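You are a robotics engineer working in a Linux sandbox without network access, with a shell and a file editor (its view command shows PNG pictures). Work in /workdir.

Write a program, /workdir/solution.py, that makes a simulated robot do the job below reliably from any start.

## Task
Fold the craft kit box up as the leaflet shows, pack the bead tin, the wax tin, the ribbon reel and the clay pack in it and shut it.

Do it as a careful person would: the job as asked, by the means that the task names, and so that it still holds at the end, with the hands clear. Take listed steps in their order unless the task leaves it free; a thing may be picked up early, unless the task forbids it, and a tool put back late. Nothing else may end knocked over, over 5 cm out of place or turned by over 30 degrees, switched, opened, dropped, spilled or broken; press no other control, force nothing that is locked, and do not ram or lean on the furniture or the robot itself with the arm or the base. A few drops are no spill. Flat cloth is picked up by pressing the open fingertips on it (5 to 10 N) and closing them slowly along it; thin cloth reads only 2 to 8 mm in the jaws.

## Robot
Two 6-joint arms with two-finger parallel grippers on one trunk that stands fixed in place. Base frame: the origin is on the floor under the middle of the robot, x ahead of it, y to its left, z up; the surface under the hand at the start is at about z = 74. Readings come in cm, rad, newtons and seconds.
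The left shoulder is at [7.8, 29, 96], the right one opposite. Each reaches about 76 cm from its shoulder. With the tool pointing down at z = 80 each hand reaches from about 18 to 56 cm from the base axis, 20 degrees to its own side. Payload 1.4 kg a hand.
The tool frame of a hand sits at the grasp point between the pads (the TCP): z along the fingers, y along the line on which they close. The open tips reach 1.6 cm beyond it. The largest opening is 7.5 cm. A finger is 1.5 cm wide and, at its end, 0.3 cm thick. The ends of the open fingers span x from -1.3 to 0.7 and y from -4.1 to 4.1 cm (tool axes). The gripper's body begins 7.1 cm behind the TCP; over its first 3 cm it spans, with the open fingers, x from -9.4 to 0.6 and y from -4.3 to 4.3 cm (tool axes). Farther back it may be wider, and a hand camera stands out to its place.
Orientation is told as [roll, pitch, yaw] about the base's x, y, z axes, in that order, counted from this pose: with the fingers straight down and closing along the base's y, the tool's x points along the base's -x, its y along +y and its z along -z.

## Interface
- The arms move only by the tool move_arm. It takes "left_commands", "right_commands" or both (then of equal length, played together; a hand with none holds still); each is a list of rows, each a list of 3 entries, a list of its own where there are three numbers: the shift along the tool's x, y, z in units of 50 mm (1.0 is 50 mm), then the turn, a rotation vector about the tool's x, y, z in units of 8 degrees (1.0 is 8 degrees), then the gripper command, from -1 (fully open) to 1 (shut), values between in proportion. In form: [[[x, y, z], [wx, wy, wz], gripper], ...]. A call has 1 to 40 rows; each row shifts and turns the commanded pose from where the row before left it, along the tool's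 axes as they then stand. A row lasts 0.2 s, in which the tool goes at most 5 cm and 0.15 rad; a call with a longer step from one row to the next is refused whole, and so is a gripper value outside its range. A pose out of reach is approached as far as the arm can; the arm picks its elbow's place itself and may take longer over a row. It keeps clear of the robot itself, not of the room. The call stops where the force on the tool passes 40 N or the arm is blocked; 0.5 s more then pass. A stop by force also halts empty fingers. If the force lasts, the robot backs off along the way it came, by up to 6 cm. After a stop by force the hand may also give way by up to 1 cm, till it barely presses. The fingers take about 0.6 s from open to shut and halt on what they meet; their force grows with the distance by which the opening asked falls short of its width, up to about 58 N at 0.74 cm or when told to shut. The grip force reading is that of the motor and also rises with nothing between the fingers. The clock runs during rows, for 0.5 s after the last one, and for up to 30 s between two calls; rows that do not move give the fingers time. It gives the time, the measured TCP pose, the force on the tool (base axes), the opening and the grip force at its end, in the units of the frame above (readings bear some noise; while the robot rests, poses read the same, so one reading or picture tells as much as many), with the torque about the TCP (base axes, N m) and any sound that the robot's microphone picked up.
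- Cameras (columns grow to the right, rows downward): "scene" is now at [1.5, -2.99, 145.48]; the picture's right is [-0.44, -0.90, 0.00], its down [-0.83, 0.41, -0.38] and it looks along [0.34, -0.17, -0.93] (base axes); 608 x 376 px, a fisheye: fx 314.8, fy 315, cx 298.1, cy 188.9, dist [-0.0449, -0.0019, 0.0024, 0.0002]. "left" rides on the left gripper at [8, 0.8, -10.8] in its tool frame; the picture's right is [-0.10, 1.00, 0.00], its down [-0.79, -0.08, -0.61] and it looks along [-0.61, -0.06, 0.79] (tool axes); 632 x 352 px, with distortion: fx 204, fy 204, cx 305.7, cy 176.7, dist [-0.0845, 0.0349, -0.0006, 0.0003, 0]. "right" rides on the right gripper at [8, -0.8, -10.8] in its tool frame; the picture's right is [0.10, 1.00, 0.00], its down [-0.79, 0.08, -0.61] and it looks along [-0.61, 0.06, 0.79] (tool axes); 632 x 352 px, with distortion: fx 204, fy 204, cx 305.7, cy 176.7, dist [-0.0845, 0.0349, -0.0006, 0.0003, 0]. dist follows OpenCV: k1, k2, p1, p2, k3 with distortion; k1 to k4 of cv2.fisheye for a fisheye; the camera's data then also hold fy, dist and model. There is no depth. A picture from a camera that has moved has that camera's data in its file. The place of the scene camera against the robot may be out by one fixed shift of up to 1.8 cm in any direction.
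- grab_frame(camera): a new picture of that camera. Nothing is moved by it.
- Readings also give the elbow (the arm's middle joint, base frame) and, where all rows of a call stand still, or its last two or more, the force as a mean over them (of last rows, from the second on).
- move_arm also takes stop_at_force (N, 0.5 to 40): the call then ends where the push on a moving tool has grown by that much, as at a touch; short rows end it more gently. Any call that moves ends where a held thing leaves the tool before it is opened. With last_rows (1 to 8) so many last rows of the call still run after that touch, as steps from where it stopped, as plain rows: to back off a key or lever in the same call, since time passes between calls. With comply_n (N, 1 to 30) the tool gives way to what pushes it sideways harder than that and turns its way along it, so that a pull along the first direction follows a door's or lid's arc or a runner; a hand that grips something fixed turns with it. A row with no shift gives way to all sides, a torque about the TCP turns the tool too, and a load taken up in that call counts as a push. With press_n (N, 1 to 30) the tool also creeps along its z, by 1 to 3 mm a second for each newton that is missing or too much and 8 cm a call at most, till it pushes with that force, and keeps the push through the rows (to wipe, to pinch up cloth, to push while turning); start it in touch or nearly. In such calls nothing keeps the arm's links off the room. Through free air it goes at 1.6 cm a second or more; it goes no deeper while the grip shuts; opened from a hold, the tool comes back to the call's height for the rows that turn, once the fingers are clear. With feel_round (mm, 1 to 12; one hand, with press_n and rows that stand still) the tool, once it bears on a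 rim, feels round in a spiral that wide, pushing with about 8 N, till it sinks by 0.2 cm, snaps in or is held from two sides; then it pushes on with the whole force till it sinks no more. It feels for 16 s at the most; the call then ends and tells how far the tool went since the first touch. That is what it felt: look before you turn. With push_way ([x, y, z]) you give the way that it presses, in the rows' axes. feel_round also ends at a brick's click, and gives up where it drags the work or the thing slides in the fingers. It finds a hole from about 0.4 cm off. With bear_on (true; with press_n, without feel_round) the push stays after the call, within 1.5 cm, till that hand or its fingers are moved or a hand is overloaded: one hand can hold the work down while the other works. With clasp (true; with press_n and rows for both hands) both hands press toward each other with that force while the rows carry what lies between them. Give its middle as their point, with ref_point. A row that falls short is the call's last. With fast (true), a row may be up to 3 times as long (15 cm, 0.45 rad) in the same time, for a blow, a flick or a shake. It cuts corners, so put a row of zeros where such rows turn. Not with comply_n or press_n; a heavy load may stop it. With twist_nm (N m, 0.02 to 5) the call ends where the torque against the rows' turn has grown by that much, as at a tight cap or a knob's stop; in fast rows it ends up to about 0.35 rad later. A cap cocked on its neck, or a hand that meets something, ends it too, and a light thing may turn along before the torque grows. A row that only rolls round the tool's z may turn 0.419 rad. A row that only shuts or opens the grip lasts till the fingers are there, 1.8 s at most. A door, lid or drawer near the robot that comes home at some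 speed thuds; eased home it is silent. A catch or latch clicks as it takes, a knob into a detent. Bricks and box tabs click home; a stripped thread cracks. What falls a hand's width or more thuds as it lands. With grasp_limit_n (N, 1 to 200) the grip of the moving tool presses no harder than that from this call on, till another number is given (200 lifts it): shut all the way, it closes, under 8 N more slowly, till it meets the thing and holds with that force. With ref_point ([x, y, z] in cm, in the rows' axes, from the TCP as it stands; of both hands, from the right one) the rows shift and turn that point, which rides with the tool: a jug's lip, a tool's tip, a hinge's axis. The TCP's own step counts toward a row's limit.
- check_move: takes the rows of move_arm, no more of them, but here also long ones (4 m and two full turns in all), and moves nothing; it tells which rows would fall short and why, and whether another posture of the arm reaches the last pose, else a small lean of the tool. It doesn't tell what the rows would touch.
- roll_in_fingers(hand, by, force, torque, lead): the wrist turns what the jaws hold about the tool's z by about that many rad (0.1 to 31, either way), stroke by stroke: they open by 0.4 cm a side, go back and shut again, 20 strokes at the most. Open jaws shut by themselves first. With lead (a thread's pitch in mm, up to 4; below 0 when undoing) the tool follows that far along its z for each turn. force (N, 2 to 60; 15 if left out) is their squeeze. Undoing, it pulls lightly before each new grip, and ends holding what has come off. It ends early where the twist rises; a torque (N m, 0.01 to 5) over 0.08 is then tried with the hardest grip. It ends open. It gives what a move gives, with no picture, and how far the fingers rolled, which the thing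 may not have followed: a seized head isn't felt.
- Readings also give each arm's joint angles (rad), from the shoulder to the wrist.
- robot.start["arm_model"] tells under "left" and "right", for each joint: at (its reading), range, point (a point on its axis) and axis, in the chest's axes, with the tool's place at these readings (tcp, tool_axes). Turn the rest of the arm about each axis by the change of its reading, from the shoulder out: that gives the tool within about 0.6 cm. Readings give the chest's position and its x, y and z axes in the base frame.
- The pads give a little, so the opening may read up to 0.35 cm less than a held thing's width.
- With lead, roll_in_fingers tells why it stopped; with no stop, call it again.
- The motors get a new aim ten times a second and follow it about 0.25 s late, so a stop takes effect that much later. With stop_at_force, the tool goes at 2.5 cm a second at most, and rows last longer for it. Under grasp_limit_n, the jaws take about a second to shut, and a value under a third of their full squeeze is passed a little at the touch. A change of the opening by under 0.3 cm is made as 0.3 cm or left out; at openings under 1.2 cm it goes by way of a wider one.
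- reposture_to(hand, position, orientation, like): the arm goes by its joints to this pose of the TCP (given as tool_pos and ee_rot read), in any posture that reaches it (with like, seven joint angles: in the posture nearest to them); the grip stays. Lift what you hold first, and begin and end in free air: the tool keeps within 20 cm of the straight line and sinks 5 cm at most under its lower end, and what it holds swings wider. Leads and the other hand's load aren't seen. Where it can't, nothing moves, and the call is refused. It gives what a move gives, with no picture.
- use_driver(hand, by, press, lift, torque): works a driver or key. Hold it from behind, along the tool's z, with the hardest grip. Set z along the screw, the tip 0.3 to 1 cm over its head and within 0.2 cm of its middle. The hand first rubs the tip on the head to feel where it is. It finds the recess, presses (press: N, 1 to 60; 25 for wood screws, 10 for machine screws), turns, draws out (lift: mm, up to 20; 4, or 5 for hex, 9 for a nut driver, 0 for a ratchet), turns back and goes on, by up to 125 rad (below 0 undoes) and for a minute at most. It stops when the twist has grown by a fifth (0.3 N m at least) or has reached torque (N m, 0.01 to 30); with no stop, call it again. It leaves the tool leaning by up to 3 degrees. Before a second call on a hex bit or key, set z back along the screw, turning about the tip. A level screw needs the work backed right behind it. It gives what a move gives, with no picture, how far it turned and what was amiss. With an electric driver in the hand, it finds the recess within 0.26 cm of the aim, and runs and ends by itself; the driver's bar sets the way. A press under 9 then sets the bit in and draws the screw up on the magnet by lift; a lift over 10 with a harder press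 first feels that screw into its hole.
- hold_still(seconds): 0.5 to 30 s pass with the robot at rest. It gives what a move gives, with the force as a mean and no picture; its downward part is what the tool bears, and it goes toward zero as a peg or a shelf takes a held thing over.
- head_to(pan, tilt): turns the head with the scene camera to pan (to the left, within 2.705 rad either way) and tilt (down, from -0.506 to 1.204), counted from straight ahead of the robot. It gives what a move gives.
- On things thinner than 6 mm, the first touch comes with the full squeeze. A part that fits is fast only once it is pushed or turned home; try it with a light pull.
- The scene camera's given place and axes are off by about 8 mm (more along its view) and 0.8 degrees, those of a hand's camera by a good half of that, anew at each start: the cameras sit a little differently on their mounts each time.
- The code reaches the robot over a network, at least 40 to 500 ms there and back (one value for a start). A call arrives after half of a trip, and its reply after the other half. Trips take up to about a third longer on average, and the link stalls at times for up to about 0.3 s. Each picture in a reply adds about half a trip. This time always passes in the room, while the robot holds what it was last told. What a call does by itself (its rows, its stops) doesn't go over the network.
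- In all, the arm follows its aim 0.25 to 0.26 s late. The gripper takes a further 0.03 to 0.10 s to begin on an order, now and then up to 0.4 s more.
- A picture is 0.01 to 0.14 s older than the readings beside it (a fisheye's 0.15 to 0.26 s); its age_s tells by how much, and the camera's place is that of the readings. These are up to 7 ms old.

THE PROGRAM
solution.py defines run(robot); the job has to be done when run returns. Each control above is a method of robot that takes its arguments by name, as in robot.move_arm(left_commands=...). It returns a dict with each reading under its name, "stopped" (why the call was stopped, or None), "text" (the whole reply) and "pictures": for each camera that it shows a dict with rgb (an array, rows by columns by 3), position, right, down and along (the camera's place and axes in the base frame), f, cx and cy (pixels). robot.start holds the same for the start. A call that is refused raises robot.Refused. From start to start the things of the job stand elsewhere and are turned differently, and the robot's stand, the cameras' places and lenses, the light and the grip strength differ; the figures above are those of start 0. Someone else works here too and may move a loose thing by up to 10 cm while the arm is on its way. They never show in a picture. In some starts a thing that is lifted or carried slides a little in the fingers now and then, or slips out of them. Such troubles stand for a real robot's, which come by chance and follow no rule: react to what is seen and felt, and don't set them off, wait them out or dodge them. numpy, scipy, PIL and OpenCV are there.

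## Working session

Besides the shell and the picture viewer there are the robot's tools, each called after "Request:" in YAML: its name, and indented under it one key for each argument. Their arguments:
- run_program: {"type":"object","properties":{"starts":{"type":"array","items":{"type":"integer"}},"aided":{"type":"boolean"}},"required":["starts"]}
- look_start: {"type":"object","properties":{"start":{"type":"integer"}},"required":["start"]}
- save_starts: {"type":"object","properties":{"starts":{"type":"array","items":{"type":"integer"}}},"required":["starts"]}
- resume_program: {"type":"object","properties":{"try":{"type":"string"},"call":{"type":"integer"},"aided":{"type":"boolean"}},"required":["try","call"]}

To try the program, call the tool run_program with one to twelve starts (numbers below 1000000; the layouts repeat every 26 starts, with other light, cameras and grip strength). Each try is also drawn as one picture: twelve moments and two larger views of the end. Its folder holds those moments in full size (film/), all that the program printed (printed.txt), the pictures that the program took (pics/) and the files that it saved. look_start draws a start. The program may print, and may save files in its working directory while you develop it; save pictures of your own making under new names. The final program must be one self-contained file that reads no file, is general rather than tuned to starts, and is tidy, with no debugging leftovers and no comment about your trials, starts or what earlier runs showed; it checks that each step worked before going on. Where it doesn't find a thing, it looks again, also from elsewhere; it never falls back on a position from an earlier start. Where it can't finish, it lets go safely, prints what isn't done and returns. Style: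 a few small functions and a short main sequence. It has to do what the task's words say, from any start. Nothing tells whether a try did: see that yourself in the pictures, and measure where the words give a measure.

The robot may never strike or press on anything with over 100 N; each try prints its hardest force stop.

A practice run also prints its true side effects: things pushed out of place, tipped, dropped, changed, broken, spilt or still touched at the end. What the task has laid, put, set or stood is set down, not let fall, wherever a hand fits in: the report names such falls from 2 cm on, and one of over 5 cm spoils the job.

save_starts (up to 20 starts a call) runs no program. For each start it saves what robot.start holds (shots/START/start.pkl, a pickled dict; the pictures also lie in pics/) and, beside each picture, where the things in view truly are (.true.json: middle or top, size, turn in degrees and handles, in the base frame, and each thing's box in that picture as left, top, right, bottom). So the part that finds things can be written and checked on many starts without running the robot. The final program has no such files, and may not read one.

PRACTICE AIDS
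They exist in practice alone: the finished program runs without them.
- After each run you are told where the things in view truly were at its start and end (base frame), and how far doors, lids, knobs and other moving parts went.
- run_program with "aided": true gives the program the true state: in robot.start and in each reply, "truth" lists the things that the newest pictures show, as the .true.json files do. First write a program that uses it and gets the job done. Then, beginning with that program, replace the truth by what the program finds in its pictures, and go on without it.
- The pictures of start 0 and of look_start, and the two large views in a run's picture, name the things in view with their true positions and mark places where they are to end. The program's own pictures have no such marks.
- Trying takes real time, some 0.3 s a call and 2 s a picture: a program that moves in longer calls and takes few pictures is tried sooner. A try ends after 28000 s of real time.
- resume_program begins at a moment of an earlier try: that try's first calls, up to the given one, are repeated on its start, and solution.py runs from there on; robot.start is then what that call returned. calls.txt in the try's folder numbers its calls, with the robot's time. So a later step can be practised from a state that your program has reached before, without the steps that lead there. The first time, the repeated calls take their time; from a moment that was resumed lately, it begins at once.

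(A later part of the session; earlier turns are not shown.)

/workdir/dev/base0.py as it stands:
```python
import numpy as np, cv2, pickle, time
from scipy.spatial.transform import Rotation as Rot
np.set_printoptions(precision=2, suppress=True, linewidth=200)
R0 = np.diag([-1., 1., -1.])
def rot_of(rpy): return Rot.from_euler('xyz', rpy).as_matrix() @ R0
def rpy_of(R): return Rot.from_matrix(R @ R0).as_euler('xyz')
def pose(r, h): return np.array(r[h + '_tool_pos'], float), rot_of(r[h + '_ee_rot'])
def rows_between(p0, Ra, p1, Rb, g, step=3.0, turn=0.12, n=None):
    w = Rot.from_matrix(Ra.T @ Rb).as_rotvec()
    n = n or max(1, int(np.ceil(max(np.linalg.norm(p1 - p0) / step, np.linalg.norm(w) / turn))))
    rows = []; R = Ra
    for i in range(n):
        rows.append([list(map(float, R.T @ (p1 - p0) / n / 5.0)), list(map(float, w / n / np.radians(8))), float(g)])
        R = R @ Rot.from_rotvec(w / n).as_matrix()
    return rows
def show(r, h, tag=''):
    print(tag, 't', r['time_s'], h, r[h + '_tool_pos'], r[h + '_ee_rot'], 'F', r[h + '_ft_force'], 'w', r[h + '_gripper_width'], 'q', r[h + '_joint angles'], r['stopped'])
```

```bash
cd /workdir; cat > dev/mont.py <<'EOF'
import cv2, numpy as np, sys, glob
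# usage: mont.py out cols scale files...
out, cols, sc = sys.argv[1], int(sys.argv[2]), float(sys.argv[3])
ims=[]
for f in sys.argv[4:]:
    im=cv2.imread(f)
    if 'left' in f.split('/')[-1] or 'right' in f.split('/')[-1]: im=cv2.rotate(im,cv2.ROTATE_180)
    c=np.zeros((376,632,3),np.uint8)
    if im.shape[0]>376 or im.shape[1]>632: 
        k=min(376/im.shape[0],632/im.shape[1]); im=cv2.resize(im,None,fx=k,fy=k,interpolation=cv2.INTER_AREA)
    c[:im.shape[0],:im.shape[1]]=im[:376,:632]
    c=cv2.resize(c,None,fx=sc,fy=sc,interpolation=cv2.INTER_CUBIC if sc>1 else cv2.INTER_AREA)
    cv2.putText(c,f.split('/')[-1][:-4],(5,18),0,0.55,(0,255,0),2)
    ims.append(c)
while len(ims)%cols: ims.append(np.zeros_like(ims[0]))
cv2.imwrite(out,np.vstack([np.hstack(ims[i:i+cols]) for i in range(0,len(ims),cols)]))
EOF
ls runs/004_start0/pics/*.png; F=($(ls runs/004_start0/pics/*left.png)); python3 dev/mont.py tmp/a.png 2 1.5 ${F[@]:1:4};  python3 dev/mont.py tmp/b.png 2 1.5 ${F[@]:5:4}; python3 dev/mont.py tmp/c.png 2 1.5 ${F[@]:9:6}
```

```text
runs/004_start0/pics/000_left.png
runs/004_start0/pics/000_right.png
runs/004_start0/pics/000_scene.png
runs/004_start0/pics/006_left.png
runs/004_start0/pics/008_left.png
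runs/004_start0/pics/011_left.png
runs/004_start0/pics/013_left.png
runs/004_start0/pics/015_left.png
runs/004_start0/pics/017_left.png
runs/004_start0/pics/020_left.png
runs/004_start0/pics/022_left.png
runs/004_start0/pics/026_scene.png
runs/004_start0/pics/028_left.png
runs/004_start0/pics/031_left.png
runs/004_start0/pics/033_left.png
runs/004_start0/pics/035_left.png
runs/004_start0/pics/038_left.png
runs/004_start0/pics/040_left.png
```

View /workdir/tmp/a.png

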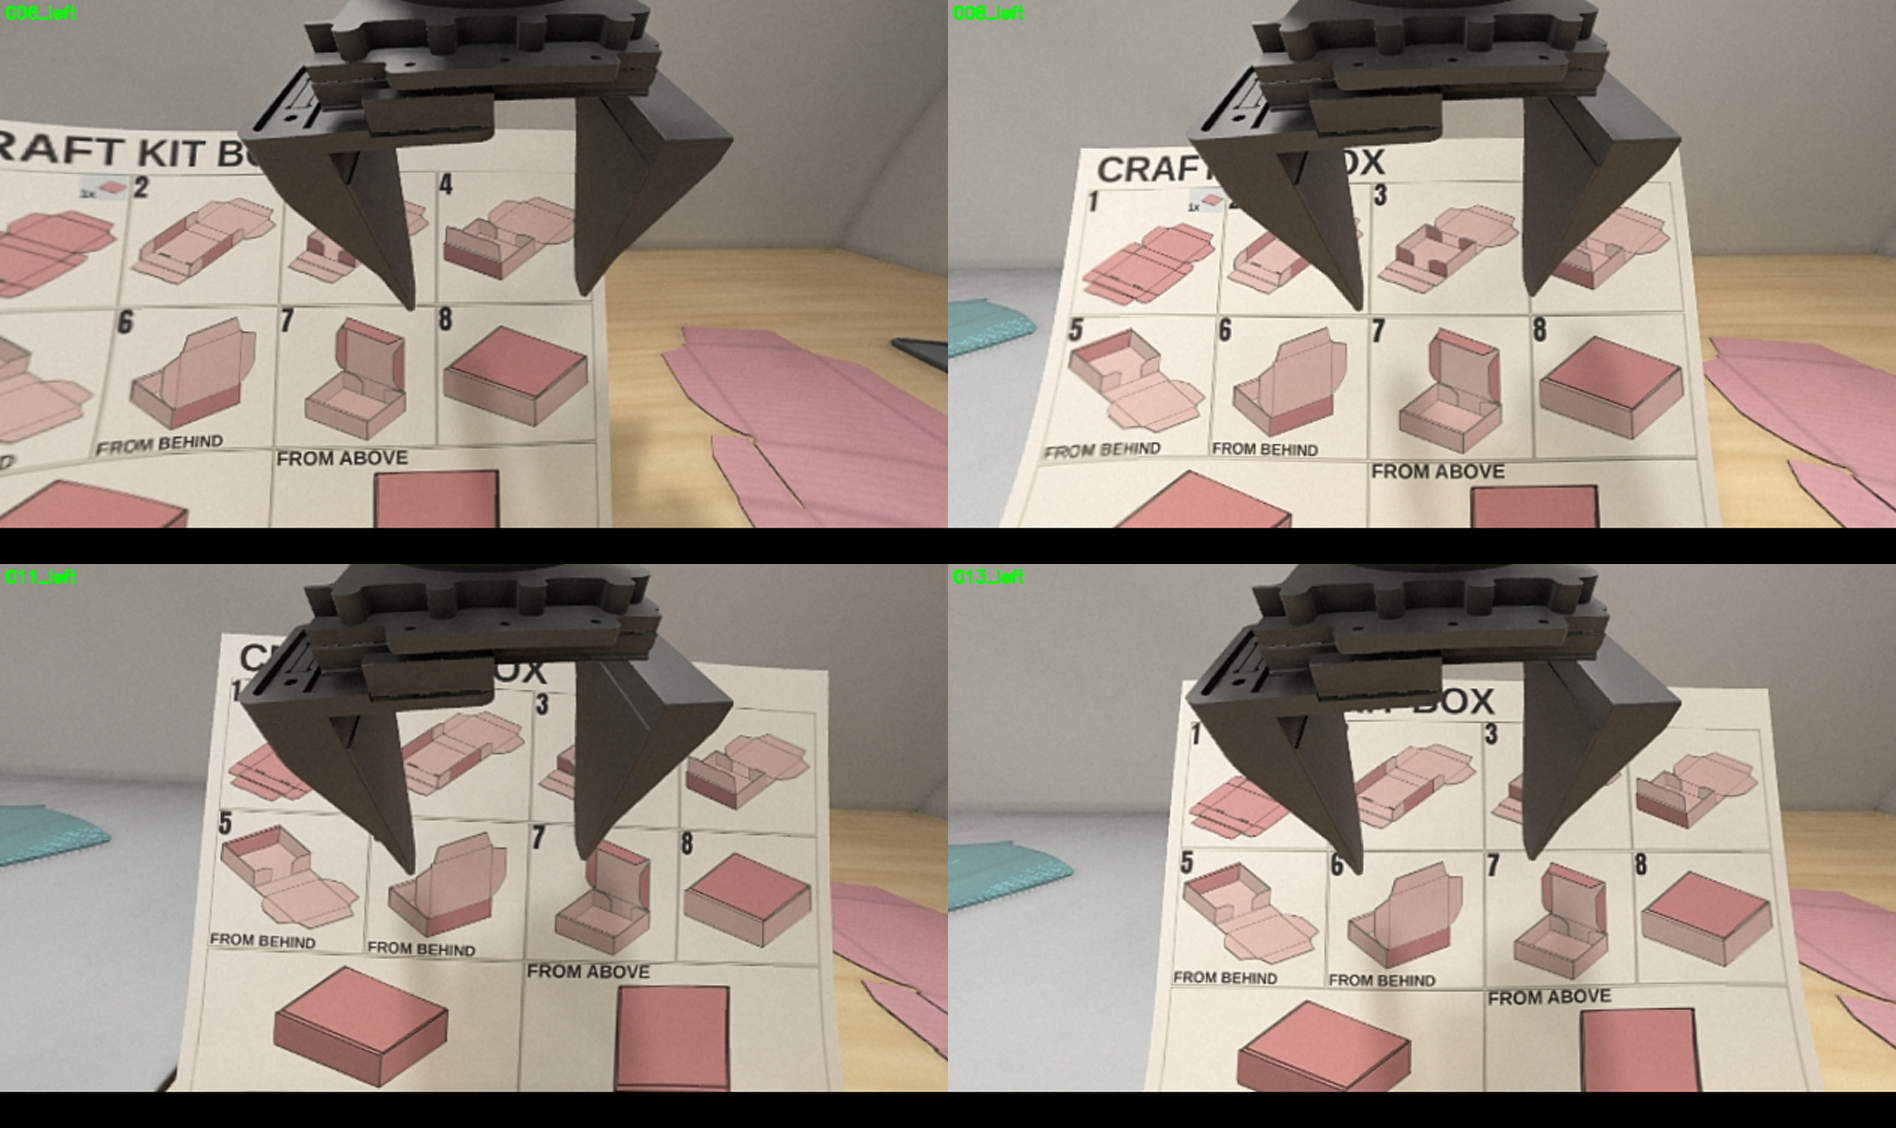

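View /workdir/tmp/b.png

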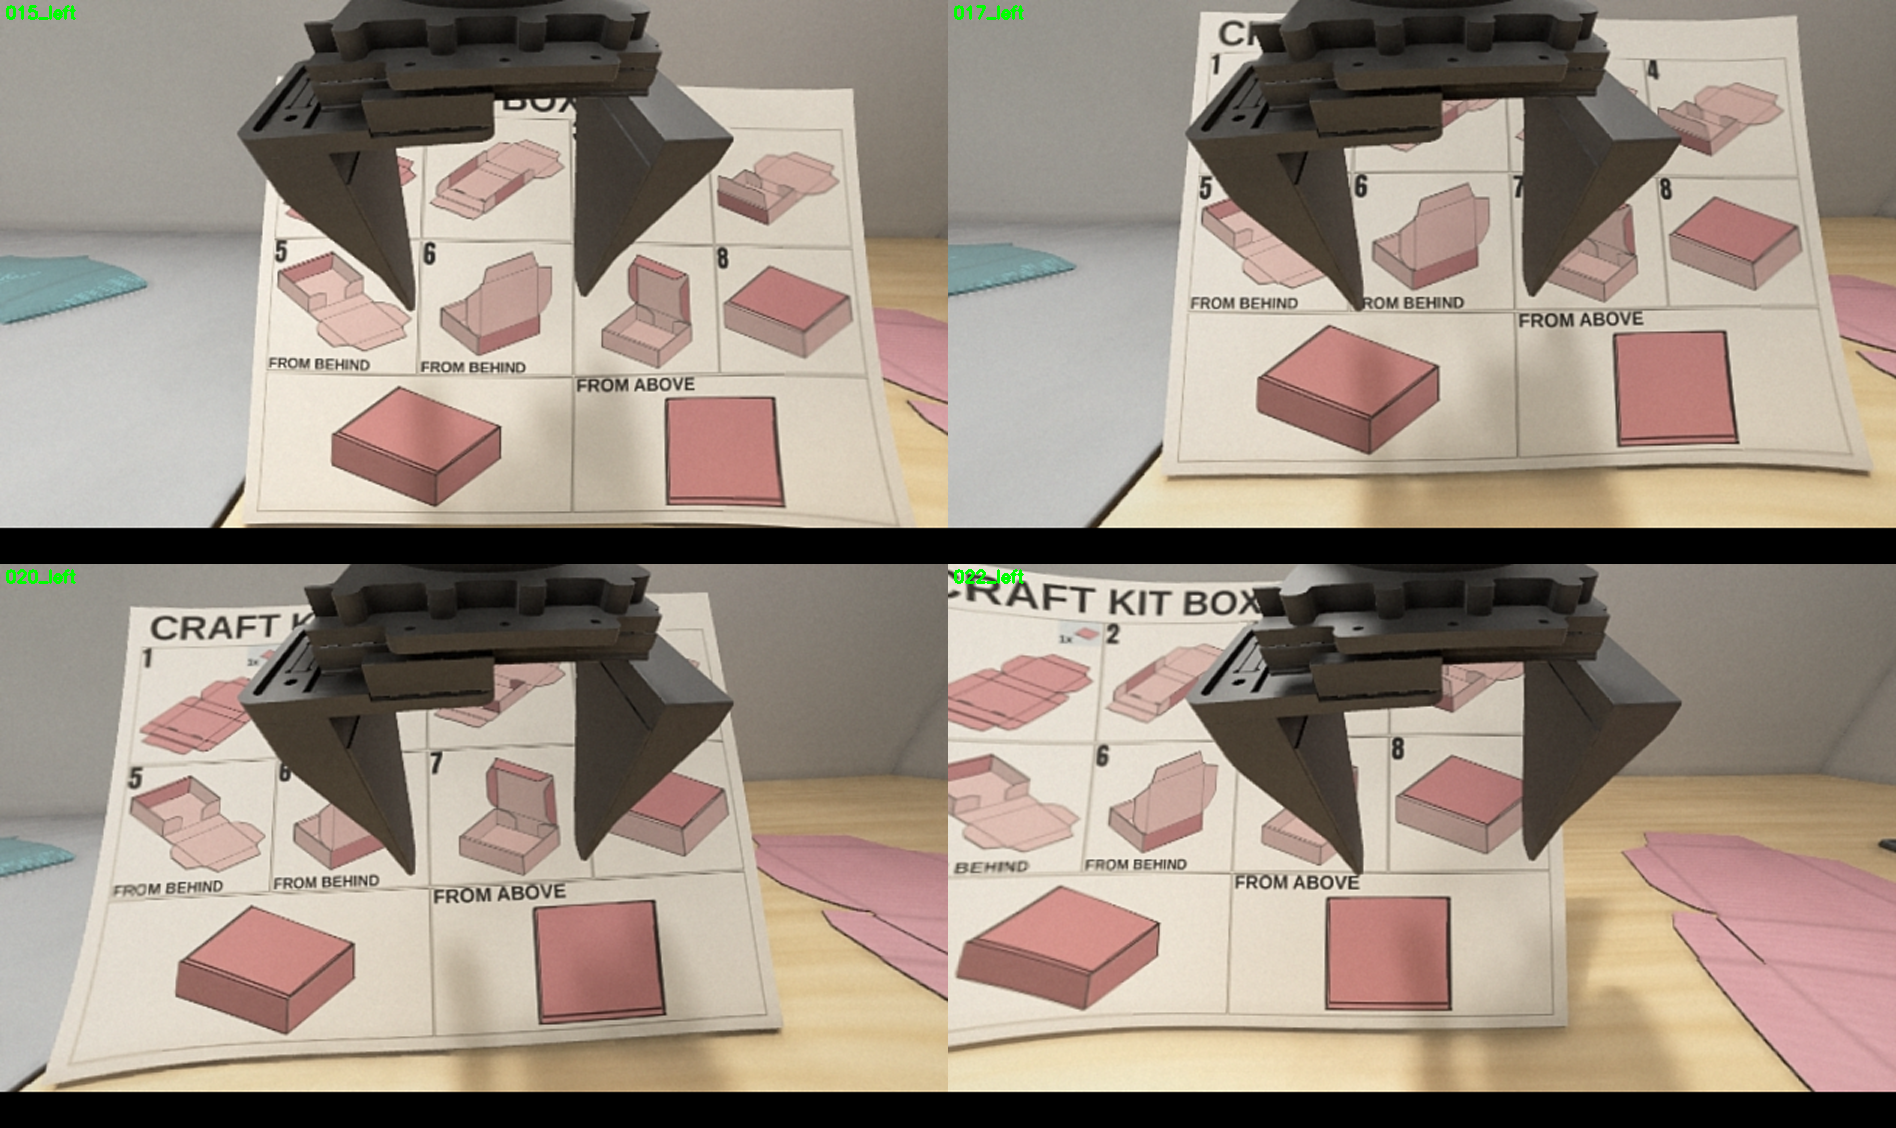

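View /workdir/tmp/c.png

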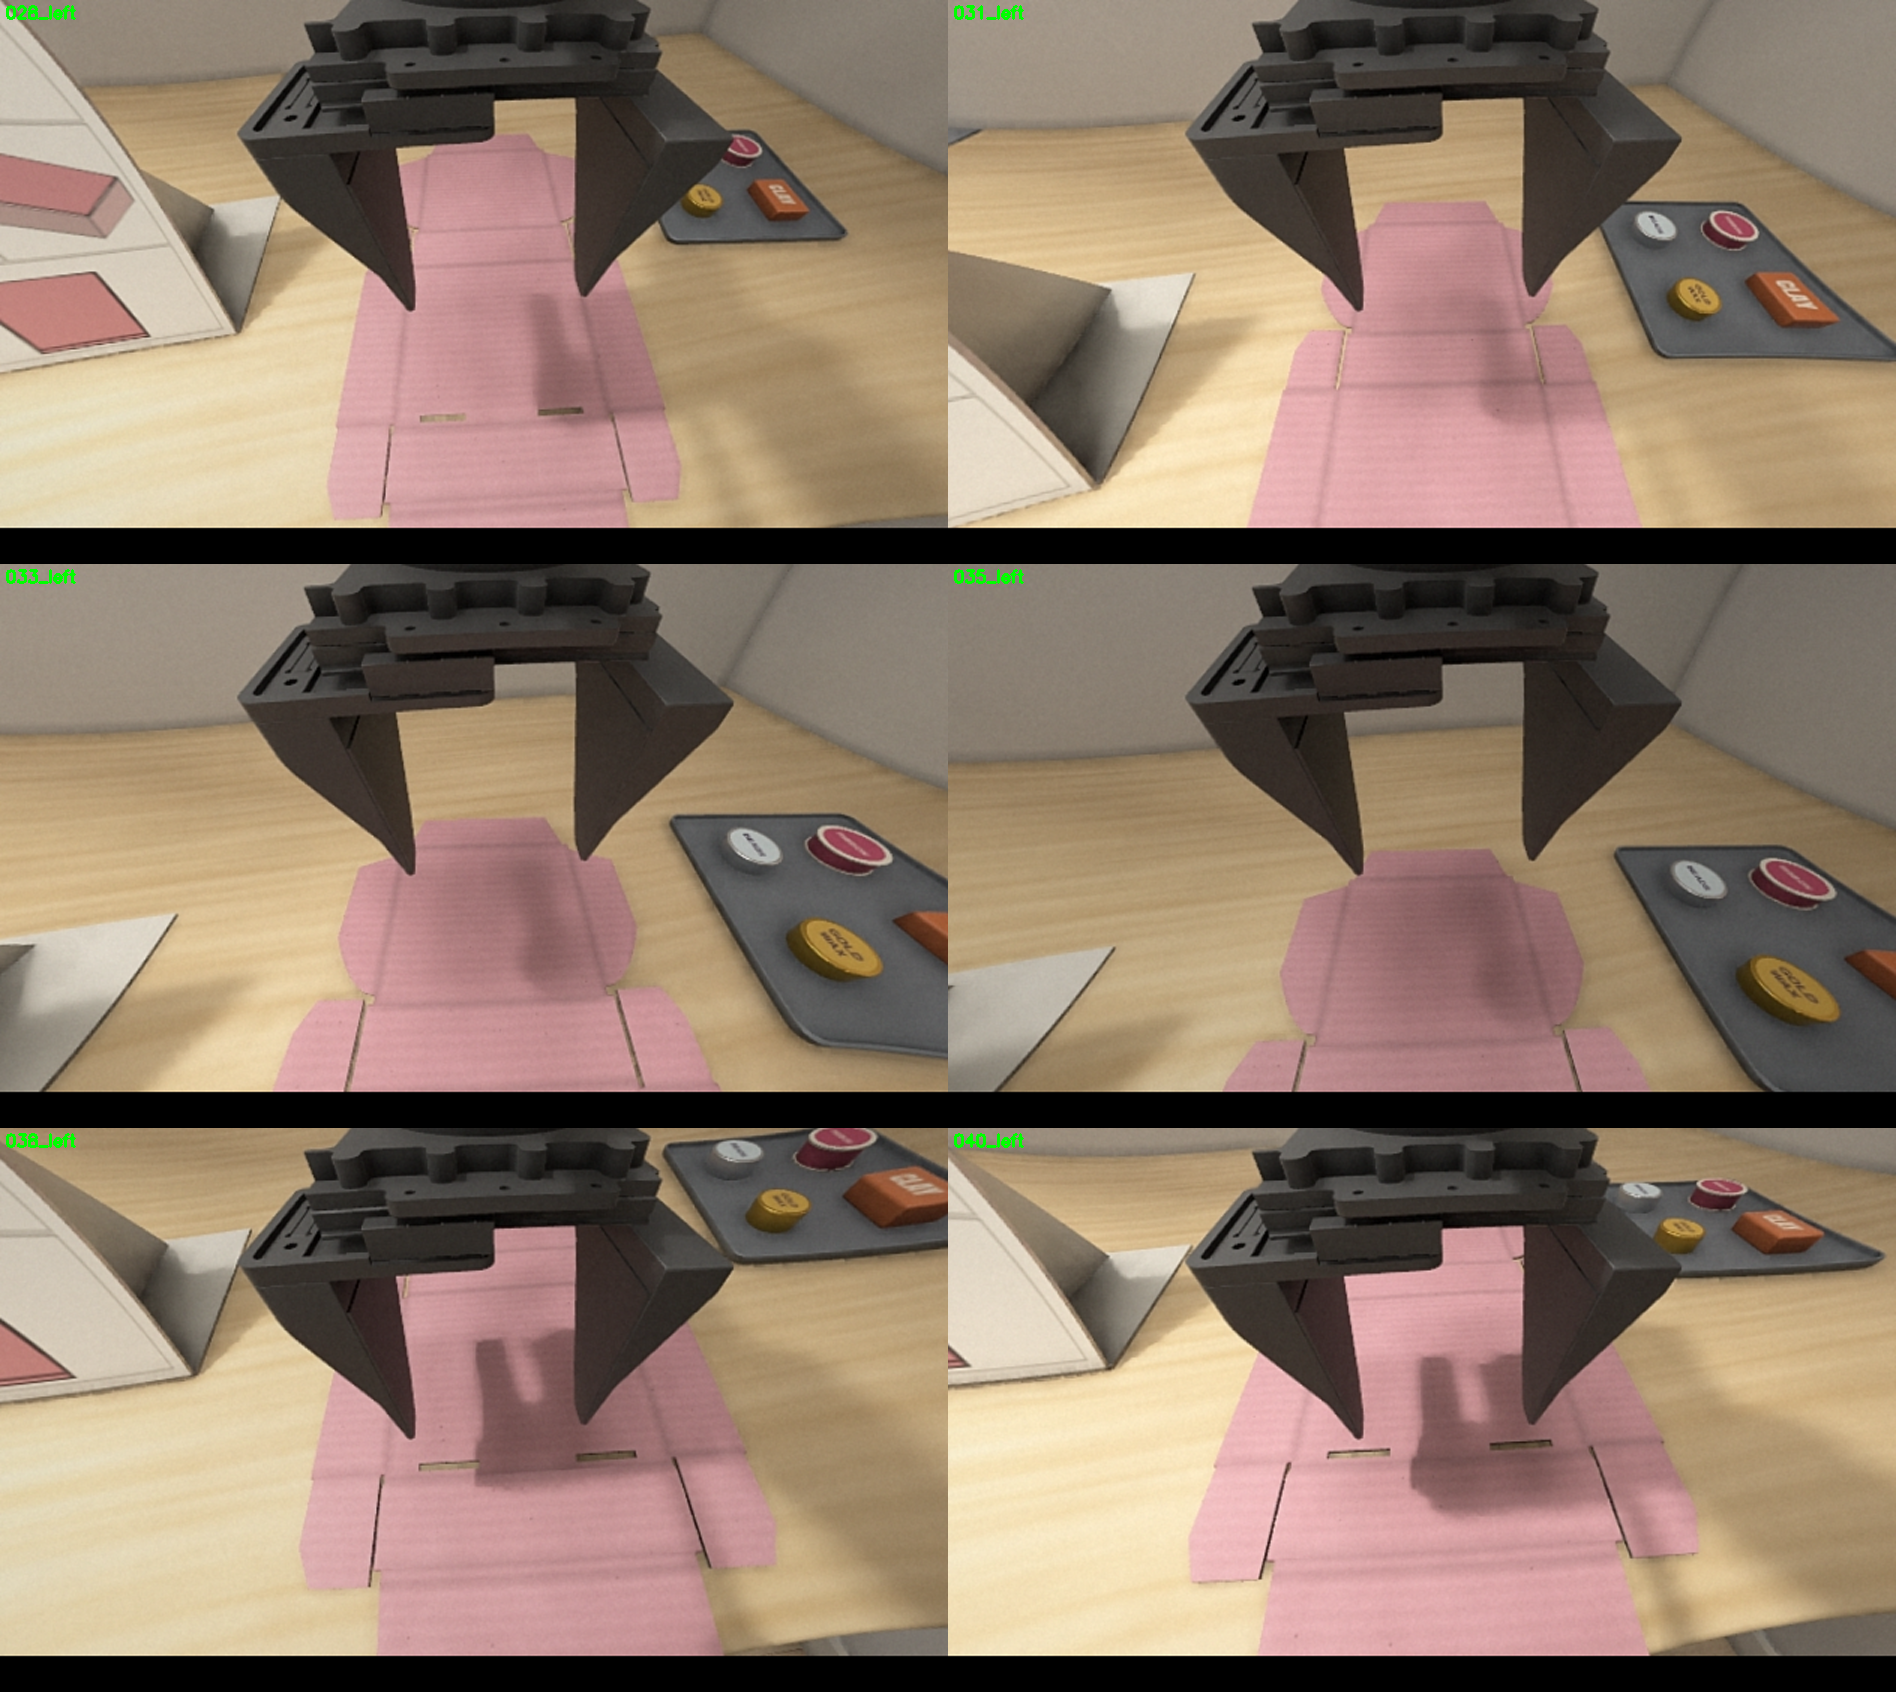

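```bash
cd /workdir; cat > dev/geo.py <<'EOF'
import json, numpy as np, collections
np.set_printoptions(precision=2, suppress=True, linewidth=200)
acc=collections.defaultdict(list)
for s in range(26):
    T={}
    for c in ['scene','left','right']:
        for t in json.load(open(f'shots/{s}/pics/000_{c}.true.json'))['things']: T[t['name']]=t
    b=T['craft kit box']; c=np.array(b['centre']); a=np.radians(b['yaw']+90)
    R=np.array([[np.cos(a),-np.sin(a),0],[np.sin(a),np.cos(a),0],[0,0,1]])
    for n,t in T.items():
        if n.startswith('craft kit box '):
            for k in ['centre','pivot','top']:
                if k in t: acc[n[14:],k].append(R.T@(np.array(t[k])-c))
            for h in t.get('handles',[]): acc[n[14:],'handle'].append(R.T@(np.array(h)-c))
    it=[T[n]['centre'] for n in ['bead tin','wax tin','ribbon reel','clay pack'] if n in T]
    print(s,c[:2],b['yaw']+90,'items',np.mean(it,0)[:2],len(it),T['clay pack']['yaw'],'rel',(R.T@(np.mean(it,0)-c))[:2],'leaflet',T.get('box folding leaflet',{}).get('centre'),T.get('box folding leaflet',{}).get('yaw'),T.get('box folding leaflet',{}).get('size'), [n for n in T if not n.startswith('craft') and n not in ['bead tin','wax tin','ribbon reel','clay pack','supplies tray','box folding leaflet']])
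for k,v in sorted(acc.items()): print(k,len(v),np.mean(v,0),np.std(v,0))
EOF
python3 dev/geo.py; grep cmd -A1 runs/004_start0/printed.txt | cut -c1-170 | grep -v '^--' | head -40
```

```text
0 [37.7 16.8] -8.0 items [ 52.55 -16.1 ] 4 171.0 rel [ 19.28 -30.51] leaflet None None None []
1 [33.3 11.1] 43.0 items [59.   -0.53] 4 36.0 rel [ 10.87 -26.03] leaflet None None None []
2 [34.9 14.2] -19.0 items [ 47.8 -27. ] 4 -105.0 rel [ 25.61 -34.76] leaflet None None None []
3 [29.7 14.2] 48.0 items [ 60.95 -10.03] 4 92.0 rel [  2.91 -39.43] leaflet None None None []
4 [38.1 19.3] 0.0 items [37.43 -8.62] 4 161.0 rel [ -0.67 -27.93] leaflet None None None []
5 [39.9 15.9] 9.0 items [ 47.5  -18.18] 4 68.0 rel [  2.18 -34.84] leaflet None None None []
6 [33.9 18.7] 53.0 items [61.65 -0.65] 4 -63.0 rel [  1.25 -33.81] leaflet None None None []
7 [35.3 19.2] -8.0 items [ 48.3  -18.85] 4 -149.0 rel [ 18.17 -35.87] leaflet None None None []
8 [45.1 17.8] -37.0 items [ 54.2 -19.6] 4 142.0 rel [ 29.78 -24.39] leaflet None None None []
9 [35.2 16.8] 2.0 items [ 38.88 -12.82] 4 -148.0 rel [  2.64 -29.74] leaflet None None None []
10 [40.6 20.3] -33.0 items [ 41.4  -15.75] 4 -98.0 rel [ 20.31 -29.8 ] leaflet None None None []
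11 [35.8 20.2] -13.0 items [ 36.85 -12.1 ] 4 3.0 rel [  8.29 -31.24] leaflet None None None []
12 [42.  11.6] 9.0 items [ 34.55 -20.  ] 4 -38.0 rel [-12.3  -30.05] leaflet None None None []
13 [33.1 12.2] -1.0 items [ 47.95 -21.95] 4 -39.0 rel [ 15.44 -33.89] leaflet None None None []
14 [34.9  7.7] 69.0 items [62.1 -1.4] 4 -122.0 rel [  1.25 -28.65] leaflet None None None []
15 [39.3 17.2] 29.0 items [62.2  -5.58] 4 -44.0 rel [  8.99 -31.02] leaflet None None None []
16 [36.6 17.3] -33.0 items [ 47. -20.] 4 140.0 rel [ 29.04 -25.62] leaflet None None None []
17 [40.3 11.7] 8.0 items [ 46.85 -27.18] 4 83.0 rel [  1.08 -39.41] leaflet None None None []
18 [31.8 15.6] -14.0 items [ 40.15 -13.95] 4 89.0 rel [ 15.25 -26.65] leaflet None None None []
19 [48.  21.5] -2.0 items [ 54.1 -10.8] 4 -31.0 rel [  7.22 -32.07] leaflet None None None []
20 [39.7 16. ] 59.0 items [64.8  -0.93] 4 -17.0 rel [ -1.58 -30.23] leaflet None None None []
21 [42.5 20.7] 38.0 items [57.27 -4.3 ] 4 -137.0 rel [ -3.75 -28.8 ] leaflet None None None []
22 [33.2 11. ] 5.0 items [ 48.22 -22.38] 4 -50.0 rel [ 12.06 -34.56] leaflet None None None []
23 [31.6 20.5] -13.0 items [ 37.9  -15.75] 4 -74.0 rel [ 14.29 -33.9 ] leaflet None None None []
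24 [40.4 20.2] -15.0 items [ 40.6 -15.2] 4 173.0 rel [  9.36 -34.14] leaflet None None None []
25 [29.4 15.4] 4.0 items [ 37.7  -13.12] 4 115.0 rel [  6.29 -29.03] leaflet None None None []
('back wall', 'centre') 26 [10.08  0.01  0.  ] [0.04 0.08 0.  ]
('back wall', 'pivot') 26 [ 7.67 -0.01  0.  ] [0.04 0.07 0.  ]
('front wall', 'centre') 26 [-10.07   0.     0.  ] [0.05 0.06 0.  ]
('front wall', 'pivot') 26 [-7.65 -0.01  0.  ] [0.04 0.04 0.  ]
('inner wall', 'centre') 24 [-15.51   0.01   0.  ] [0.04 0.09 0.  ]
('inner wall', 'handle') 24 [-17.06   0.     0.  ] [0.05 0.09 0.  ]
('inner wall', 'pivot') 24 [-13.14   0.01   0.  ] [0.05 0.08 0.  ]
('inside', 'top') 26 [0.17 0.01 0.2 ] [0.04 0.04 0.  ]
('left back ear', 'centre') 14 [10.01 11.05  0.  ] [0.06 0.05 0.  ]
('left back ear', 'handle') 14 [12.06 10.09  0.  ] [0.07 0.07 0.  ]
('left back ear', 'pivot') 14 [ 7.31 11.12  0.  ] [0.06 0.06 0.  ]
('left front ear', 'centre') 24 [-10.23  11.06   0.  ] [0.09 0.05 0.  ]
('left front ear', 'handle') 24 [-12.52  10.1    0.  ] [0.08 0.06 0.  ]
('left front ear', 'pivot') 24 [-7.32 11.13  0.  ] [0.08 0.05 0.  ]
('left lid wing', 'centre') 4 [19.93 10.11  0.  ] [0.07 0.11 0.  ]
('left lid wing', 'handle') 4 [21.   11.49  0.  ] [0.08 0.08 0.  ]
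('left lid wing', 'pivot') 4 [19.6   8.28  0.  ] [0.08 0.08 0.  ]
('left side', 'centre') 24 [ 0.01 11.07  0.  ] [0.07 0.05 0.  ]
('left side', 'pivot') 24 [0.01 8.66 0.  ] [0.07 0.05 0.  ]
('lid', 'centre') 4 [19.61  0.09  0.  ] [0.03 0.09 0.  ]
('lid', 'pivot') 4 [12.44  0.05  0.  ] [0.05 0.08 0.  ]
('right back ear', 'centre') 23 [ 10.03 -11.05   0.  ] [0.07 0.09 0.  ]
('right back ear', 'handle') 23 [ 12.06 -10.62   0.  ] [0.07 0.09 0.  ]
('right back ear', 'pivot') 23 [  7.32 -11.12   0.  ] [0.07 0.06 0.  ]
('right front ear', 'centre') 24 [-10.24 -11.06   0.  ] [0.06 0.06 0.  ]
('right front ear', 'handle') 24 [-12.54 -10.61   0.  ] [0.06 0.07 0.  ]
('right front ear', 'pivot') 24 [ -7.31 -11.11   0.  ] [0.07 0.04 0.  ]
('right lid wing', 'centre') 5 [19.96 -9.99  0.  ] [0.04 0.14 0.  ]
('right lid wing', 'handle') 5 [ 21.05 -11.38   0.  ] [0.07 0.12 0.  ]
('right lid wing', 'pivot') 5 [19.66 -8.15  0.  ] [0.04 0.14 0.  ]
('right side', 'centre') 25 [  0.01 -11.08   0.  ] [0.07 0.04 0.  ]
('right side', 'pivot') 25 [ 0.02 -8.64  0.  ] [0.05 0.04 0.  ]
('wall top', 'centre') 24 [-12.81   0.01   0.  ] [0.04 0.06 0.  ]
('wall top', 'pivot') 24 [-12.46  -0.     0.  ] [0.04 0.07 0.  ]
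cmd [ 30. -35. 100.] [0, 0, 0]
 t 2.1 right [30.51, -34.72, 99.79] [0.007, 0.004, -0.023] F [1.2, -0.7, 0.4] w 7.5 q [-0.169, 0.084, 0.0, 1.669, 1.393, 1.564, -0.147] None
cmd [ 30.  30. 104.] [0, 0, 0]
 t 4.2 left [30.12, 29.18, 102.77] [0.012, 0.014, 0.017] F [0.3, 0.2, -0.1] w 7.5 q [0.033, 0.077, 0.0, 1.557, 1.522, 1.583, 0.049] None
cmd [ 35.  50. 102.] [0, -0.4, 0]
 t 6.5 left [34.33, 49.44, 102.42] [-0.012, -0.391, 0.01] F [-1.4, -1.3, -1.5] w 7.5 q [-0.644, 0.133, 0.0, 1.504, 1.19, 1.333, -0.6] None
cmd [46. 49. 95.] [0, -0.5, 0]
 t 8.3 left [46.15, 48.95, 95.29] [-0.01, -0.504, -0.027] F [-1.3, -0.8, -0.6] w 7.5 q [-0.492, 0.407, 0.0, 1.468, 0.826, 1.318, -0.466] None
cmd [46. 58. 95.] [0, -0.5, 0]
 t 10.2 left [46.91, 58.29, 95.9] [0.031, -0.539, 0.012] F [-1.4, -0.8, -0.5] w 7.5 q [-0.654, 0.609, 0.0, 1.148, 0.92, 1.285, -0.564] None
cmd [46. 67. 95.] [0, -0.5, 0]
 t 12.0 left [46.48, 66.62, 95.18] [0.026, -0.517, -0.005] F [-1.0, -0.9, -0.7] w 7.5 q [-0.787, 1.054, 0.0, 0.367, 1.323, 1.232, -0.716] None
cmd [46. 75. 95.] [0, -0.5, 0]
 t 13.3 left [45.99, 66.14, 94.99] [0.0, -0.496, -0.002] F [-0.4, -0.5, 0.4] w 7.5 q [-0.789, 1.061, 0.0, 0.353, 1.363, 1.225, -0.726] None
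cmd [42. 75. 88.] [0, -0.5, 0]
 t 14.9 left [44.3, 68.72, 92.42] [-0.011, -0.485, 0.009] F [0.9, -0.1, 0.3] w 7.5 q [-0.846, 1.148, 0.0, 0.284, 1.379, 1.21, -0.778] None
cmd [42. 67. 88.] [0, -0.5, 0]
 t 16.4 left [41.26, 65.97, 85.81] [-0.077, -0.441, 0.023] F [2.6, 1.7, 0.3] w 7.5 q [-0.857, 0.874, 0.0, 1.058, 0.96, 1.196, -0.805] None
cmd [42. 58. 88.] [0, -0.5, 0]
 t 18.2 left [42.5, 58.73, 88.26] [0.04, -0.543, -0.049] F [1.5, 1.0, 0.6] w 7.5 q [-0.73, 0.525, 0.0, 1.583, 0.6, 1.23, -0.689] None
cmd [42. 49. 88.] [0, -0.5, 0]
 t 20.2 left [42.42, 49.17, 87.78] [0.014, -0.506, -0.001] F [1.3, 0.3, 0.1] w 7.5 q [-0.532, 0.344, 0.0, 1.864, 0.482, 1.333, -0.476] None
cmd [ 35.  45. 102.] [0, 0, 0]
 t 22.7 left [35.04, 44.94, 102.45] [0.019, -0.054, 0.016] F [-1.8, -0.5, -1.4] w 7.5 q [-0.424, 0.335, 0.0, 1.244, 1.503, 1.567, -0.408] None
cmd [35. 17. 90.] [0, 0, -0.14]
 t 27.7 left [34.21, 17.26, 90.29] [0.0, 0.045, -0.154] F [-1.1, 0.1, 0.3] w 7.5 q [0.386, 0.384, 0.0, 1.684, 1.119, 1.56, 0.232] None
cmd [45. 16. 90.] [0, 0, -0.14]
 t 29.7 left [45.66, 15.29, 90.48] [-0.017, -0.045, -0.12] F [-1.0, 0.0, 0.9] w 7.5 q [0.33, 0.761, 0.0, 1.07, 1.264, 1.564, 0.209] None
cmd [58. 14. 90.] [0, -0.2, -0.14]
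 t 31.4 left [53.75, 13.96, 90.11] [-0.025, -0.188, -0.129] F [-0.9, 0.2, -1.2] w 7.5 q [0.312, 1.154, 0.0, 0.344, 1.457, 1.58, 0.178] None
cmd [62. 13. 86.] [0, -0.2, -0.14]
 t 32.8 left [54.42, 13.8, 90.09] [-0.028, -0.213, -0.131] F [-1.4, 0.9, -0.4] w 7.5 q [0.311, 1.162, 0.0, 0.325, 1.438, 1.581, 0.176] None
cmd [35. 17. 80.] [0, 0, -0.14]
 t 35.7 left [31.72, 18.84, 81.06] [0.039, 0.138, -0.136] F [1.6, 0.0, 0.0] w 7.5 q [0.375, 0.522, 0.0, 1.909, 0.855, 1.576, 0.236] None
cmd [30. 17. 80.] [0, 0, -0.14]
 t 37.3 left [29.72, 17.17, 80.15] [0.009, 0.014, -0.152] F [1.1, 0.4, 0.0] w 7.5 q [0.45, 0.398, 0.0, 2.112, 0.648, 1.576, 0.298] None
```

```bash
cd /workdir/dev; cat > e3.py <<'EOF'
def run(robot):
    r = robot.start
    C = {}
    def rep(h, p, rpy):
        nonlocal r
        r = robot.reposture_to(hand=h, position=list(p), orientation=list(rpy)); C[h] = (np.array(p, float), rot_of(rpy)); err(h, 'rep')
    def err(h, tag):
        p, R = pose(r, h)
        print('%-8s t %.1f' % (tag, r['time_s']), 'cmd', C[h][0], 'err', p - C[h][0], np.degrees(Rot.from_matrix(R @ C[h][1].T).as_rotvec()), 'F', r[h + '_ft_force'], r.get(h + '_mean force'), 'M', r[h+'_moment'], 'w', r[h + '_gripper_width'], r['stopped'])
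    def mv(h, d, g=1, tag='mv', n=None, still=0, **kw):
        nonlocal r
        p, R = C[h]; p1 = p + np.array(d, float)
        r = robot.move_arm(**{h+'_commands': rows_between(p, R, p1, R, g, n=n) + [[[0,0,0],[0,0,0],g]]*still}, **kw); C[h] = (p1, R); err(h, tag)
    h = 'right'
    rep(h, [32, -20, 84], [0, 0, 0])
    print(r['text'])
    mv(h, [0,0,0])
    for d in ([0,0,.2],[0,0,-.2],[.2,0,0],[-.2,0,0],[0,.2,0],[0,-.2,0]):
        for i in range(5): mv(h, d)
    for d in ([0,0,4],[0,0,-4],[4,0,0],[-4,0,0],[0,4,0],[0,-4,0]):
        mv(h, d); mv(h, [0,0,0])
    mv(h, [0,0,-6])
    for i in range(14): mv(h, [0,0,-.5], tag='down', still=2)
    robot.grab_frame(camera='right')
    for i in range(14): mv(h, [0,0,.5], tag='up', still=2)
    mv(h, [0,0,-8], stop_at_force=5, n=16, tag='stop')
    print(r['text'])
    C[h] = pose(r, h)
    mv(h, [0,0,0], still=2)
    mv(h, [0,0,3])
    p, R = C[h]
    x = robot.check_move(right_commands=rows_between(p, R, p+np.array([40,0,0]), R, 1, n=10)); print(x)
EOF
cat base0.py e3.py > ../solution.py
```

```text
(no output)
```

Request:
run_program:
  starts: [0]

```text
start 0: the program ran to its end; ended at 90 s after 78 calls; force stops 0; side effects: none; picture: runs/005_start0/film.png
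truly, at the start (base frame, cm): craft kit box middle [37.7, 16.8, 74.1], turned -98.0 degrees; bead tin middle [58.1, -12.1, 75.3], turned 171.0 degrees; craft kit box inside top [37.9, 16.8, 74.3], turned -98.0 degrees; wax tin middle [48.6, -10.6, 75.3], turned 171.0 degrees; ribbon reel middle [56.5, -21.6, 75.3], turned 171.0 degrees; clay pack middle [47.0, -20.1, 75.3], turned 171.0 degrees; craft kit box front wall middle [27.7, 18.3, 74.1], turned to -0.0 degrees (shut 90.0, open 0.0); craft kit box wall top middle [25.0, 18.6, 74.1], turned to -0.0 degrees (shut 90.0, open 0.0); craft kit box right front ear middle [26.0, 7.3, 74.1], turned to -0.0 degrees (shut 90.0, open 0.0); craft kit box inner wall middle [22.3, 19.0, 74.1], turned to -0.0 degrees (shut 90.0, open 0.0); craft kit box right side middle [36.2, 5.9, 74.1], turned to 0.0 degrees (shut 90.0, open 0.0); supplies tray middle [52.6, -16.1, 74.5], turned 171.0 degrees; craft kit box left front ear middle [29.1, 29.2, 74.1], turned to -0.0 degrees (shut 90.0, open 0.0); craft kit box left side middle [39.3, 27.8, 74.1], turned to 0.0 degrees (shut 90.0, open 0.0); craft kit box back wall middle [47.7, 15.4, 74.1], turned to -0.0 degrees (shut 90.0, open 0.0); craft kit box right back ear middle [46.1, 4.5, 74.1], turned to 0.0 degrees (shut 90.0, open 0.0)
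truly, at the end (base frame, cm): craft kit box middle [37.7, 16.8, 74.1], turned -98.0 degrees; bead tin middle [58.1, -12.1, 75.3], turned 171.0 degrees; craft kit box inside top [37.9, 16.8, 74.3], turned -98.0 degrees; wax tin middle [48.6, -10.6, 75.3], turned 171.0 degrees; ribbon reel middle [56.5, -21.6, 75.3], turned 171.0 degrees; clay pack middle [47.0, -20.1, 75.3], turned 171.0 degrees; supplies tray middle [52.6, -16.1, 74.5], turned 171.0 degrees; craft kit box front wall middle [27.7, 18.3, 74.1], turned to -0.0 degrees (shut 90.0, open 0.0); craft kit box wall top middle [25.0, 18.6, 74.1], turned to -0.0 degrees (shut 90.0, open 0.0); craft kit box right front ear middle [26.0, 7.3, 74.1], turned to -0.0 degrees (shut 90.0, open 0.0); craft kit box inner wall middle [22.3, 19.0, 74.1], turned to -0.0 degrees (shut 90.0, open 0.0); craft kit box right side middle [36.2, 5.9, 74.1], turned to 0.0 degrees (shut 90.0, open 0.0); craft kit box left front ear middle [29.1, 29.2, 74.1], turned to -0.0 degrees (shut 90.0, open 0.0); craft kit box right back ear middle [46.1, 4.5, 74.1], turned to 0.0 degrees (shut 90.0, open 0.0); craft kit box left side middle [39.3, 27.8, 74.1], turned to 0.0 degrees (shut 90.0, open 0.0); craft kit box back wall middle [47.7, 15.4, 74.1], turned to -0.0 degrees (shut 90.0, open 0.0)
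truly, parts that move: craft kit box front wall turns from 90 (shut) to 0 (open) degrees: -0 at the start, -0 to -0 on the way, -0 at the end; craft kit box wall top turns from 90 (shut) to 0 (open) degrees: -0 at the start, -0 to -0 on the way, -0 at the end; craft kit box right front ear turns from 90 (shut) to 0 (open) degrees: -0 at the start, -0 to -0 on the way, -0 at the end; craft kit box inner wall turns from 90 (shut) to 0 (open) degrees: -0 at the start, -0 to -0 on the way, -0 at the end; craft kit box right side turns from 90 (shut) to 0 (open) degrees: 0 at the start, 0 to 0 on the way, 0 at the end; craft kit box left front ear turns from 90 (shut) to 0 (open) degrees: -0 at the start, -0 to -0 on the way, -0 at the end; craft kit box left side turns from 90 (shut) to 0 (open) degrees: 0 at the start, 0 to 0 on the way, 0 at the end; craft kit box back wall turns from 90 (shut) to 0 (open) degrees: -0 at the start, -0 to -0 on the way, -0 at the end
.51 -0.29] F [0.0, -0.4, -0.8] [0.74, 0.37, -0.45] M [0.02, 0.0, -0.02] w 0.0 None
up       t 82.3 cmd [ 32. -20.  77.] err [-0.14  0.13 -0.56] [ 0.4   0.8  -0.29] F [-0.1, 0.6, -1.1] [1.02, 0.47, -0.54] M [0.05, -0.02, -0.05] w 0.0 None
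up       t 83.7 cmd [ 32.  -20.   77.5] err [-0.28  0.09 -0.57] [ 0.4   1.03 -0.29] F [0.4, 0.2, -1.1] [0.64, 0.29, -0.77] M [0.0, 0.01, 0.0] w 0.0 None
up       t 85.1 cmd [ 32. -20.  78.] err [-0.46  0.04 -0.63] [ 0.29  1.2  -0.29] F [-0.2, -1.0, -0.9] [0.65, 0.54, -1.13] M [0.04, -0.02, -0.02] w 0.0 None
stop     t 87.5 cmd [ 32. -20.  70.] err [0.3  0.32 5.59] [ 0.92 -0.29 -0.28] F [0.5, 0.0, 2.9] None M [-0.05, -0.05, 0.01] w 0.0 stopped in row 8 (right hand): the force on the tool changed by as much as was asked; the commanded pose now lies on the row's line, as far along as the tool got
time_s: 87.5
left_tool_pos: [30.09, 14.54, 98.26]
left_ee_rot: [0.003, -0.007, -0.011]
left_ft_force: [0.3, -0.5, -0.7]
left_moment: [0.01, 0.0, 0.0]
left_gripper_width: 7.5
left_grip_force: 0.0
left_joint angles: [0.501, 0.194, 0.0, 1.6, 1.342, 1.578, 0.492]
left_elbow: [12.21, 26.59, 121.9]
right_tool_pos: [32.3, -19.68, 75.59]
right_ee_rot: [0.016, -0.005, -0.005]
right_ft_force: [0.5, 0.0, 2.9]
right_moment: [-0.05, -0.05, 0.01]
right_gripper_width: 0.0
right_grip_force: 40.4
right_joint angles: [0.316, 0.539, 0.0, 2.126, 0.468, 1.557, 0.323]
right_elbow: [20.81, -25.19, 118.61]
right joints allow a turn about the tool's z of: [1.745, -2.443]
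chest position: [0.01, -0.0, 96.0]
chest axes: [[1.0, 0.0, 0.0], [0.0, 1.0, 0.0], [0.0, 0.0, 1.0]]
head pan, tilt: [-0.456, 1.183]
stopped in row 8 (right hand): the force on the tool changed by as much as was asked; the commanded pose now lies on the row's line, as far along as the tool got
mv       t 88.9 cmd [ 32.3  -19.68  75.59] err [-0.01  0.    0.  ] [0. 0. 0.] F [0.1, 0.4, 1.2] [-0.29, 0.16, 1.22] M [-0.01, -0.02, 0.05] w 0.0 None
mv       t 89.9 cmd [ 32.3  -19.68  78.59] err [-0.23 -0.06 -0.84] [-0.11  0.23 -0.  ] F [-0.2, -0.2, -0.9] None M [-0.02, -0.03, 0.03] w 0.0 None
{'stopped': None, 'text': "right hand would fall short: row 6, 7, 8, 9, 10 (row 6: the arm can't take that pose from this posture; short by 2.4 cm and 0.0 rad; no clear posture reaches the last pose from here)", 'right hand would fall short': "row 6, 7, 8, 9, 10 (row 6: the arm can't take that pose from this posture; short by 2.4 cm and 0.0 rad; no clear posture reaches the last pose from here)", 'pictures': {}}
```

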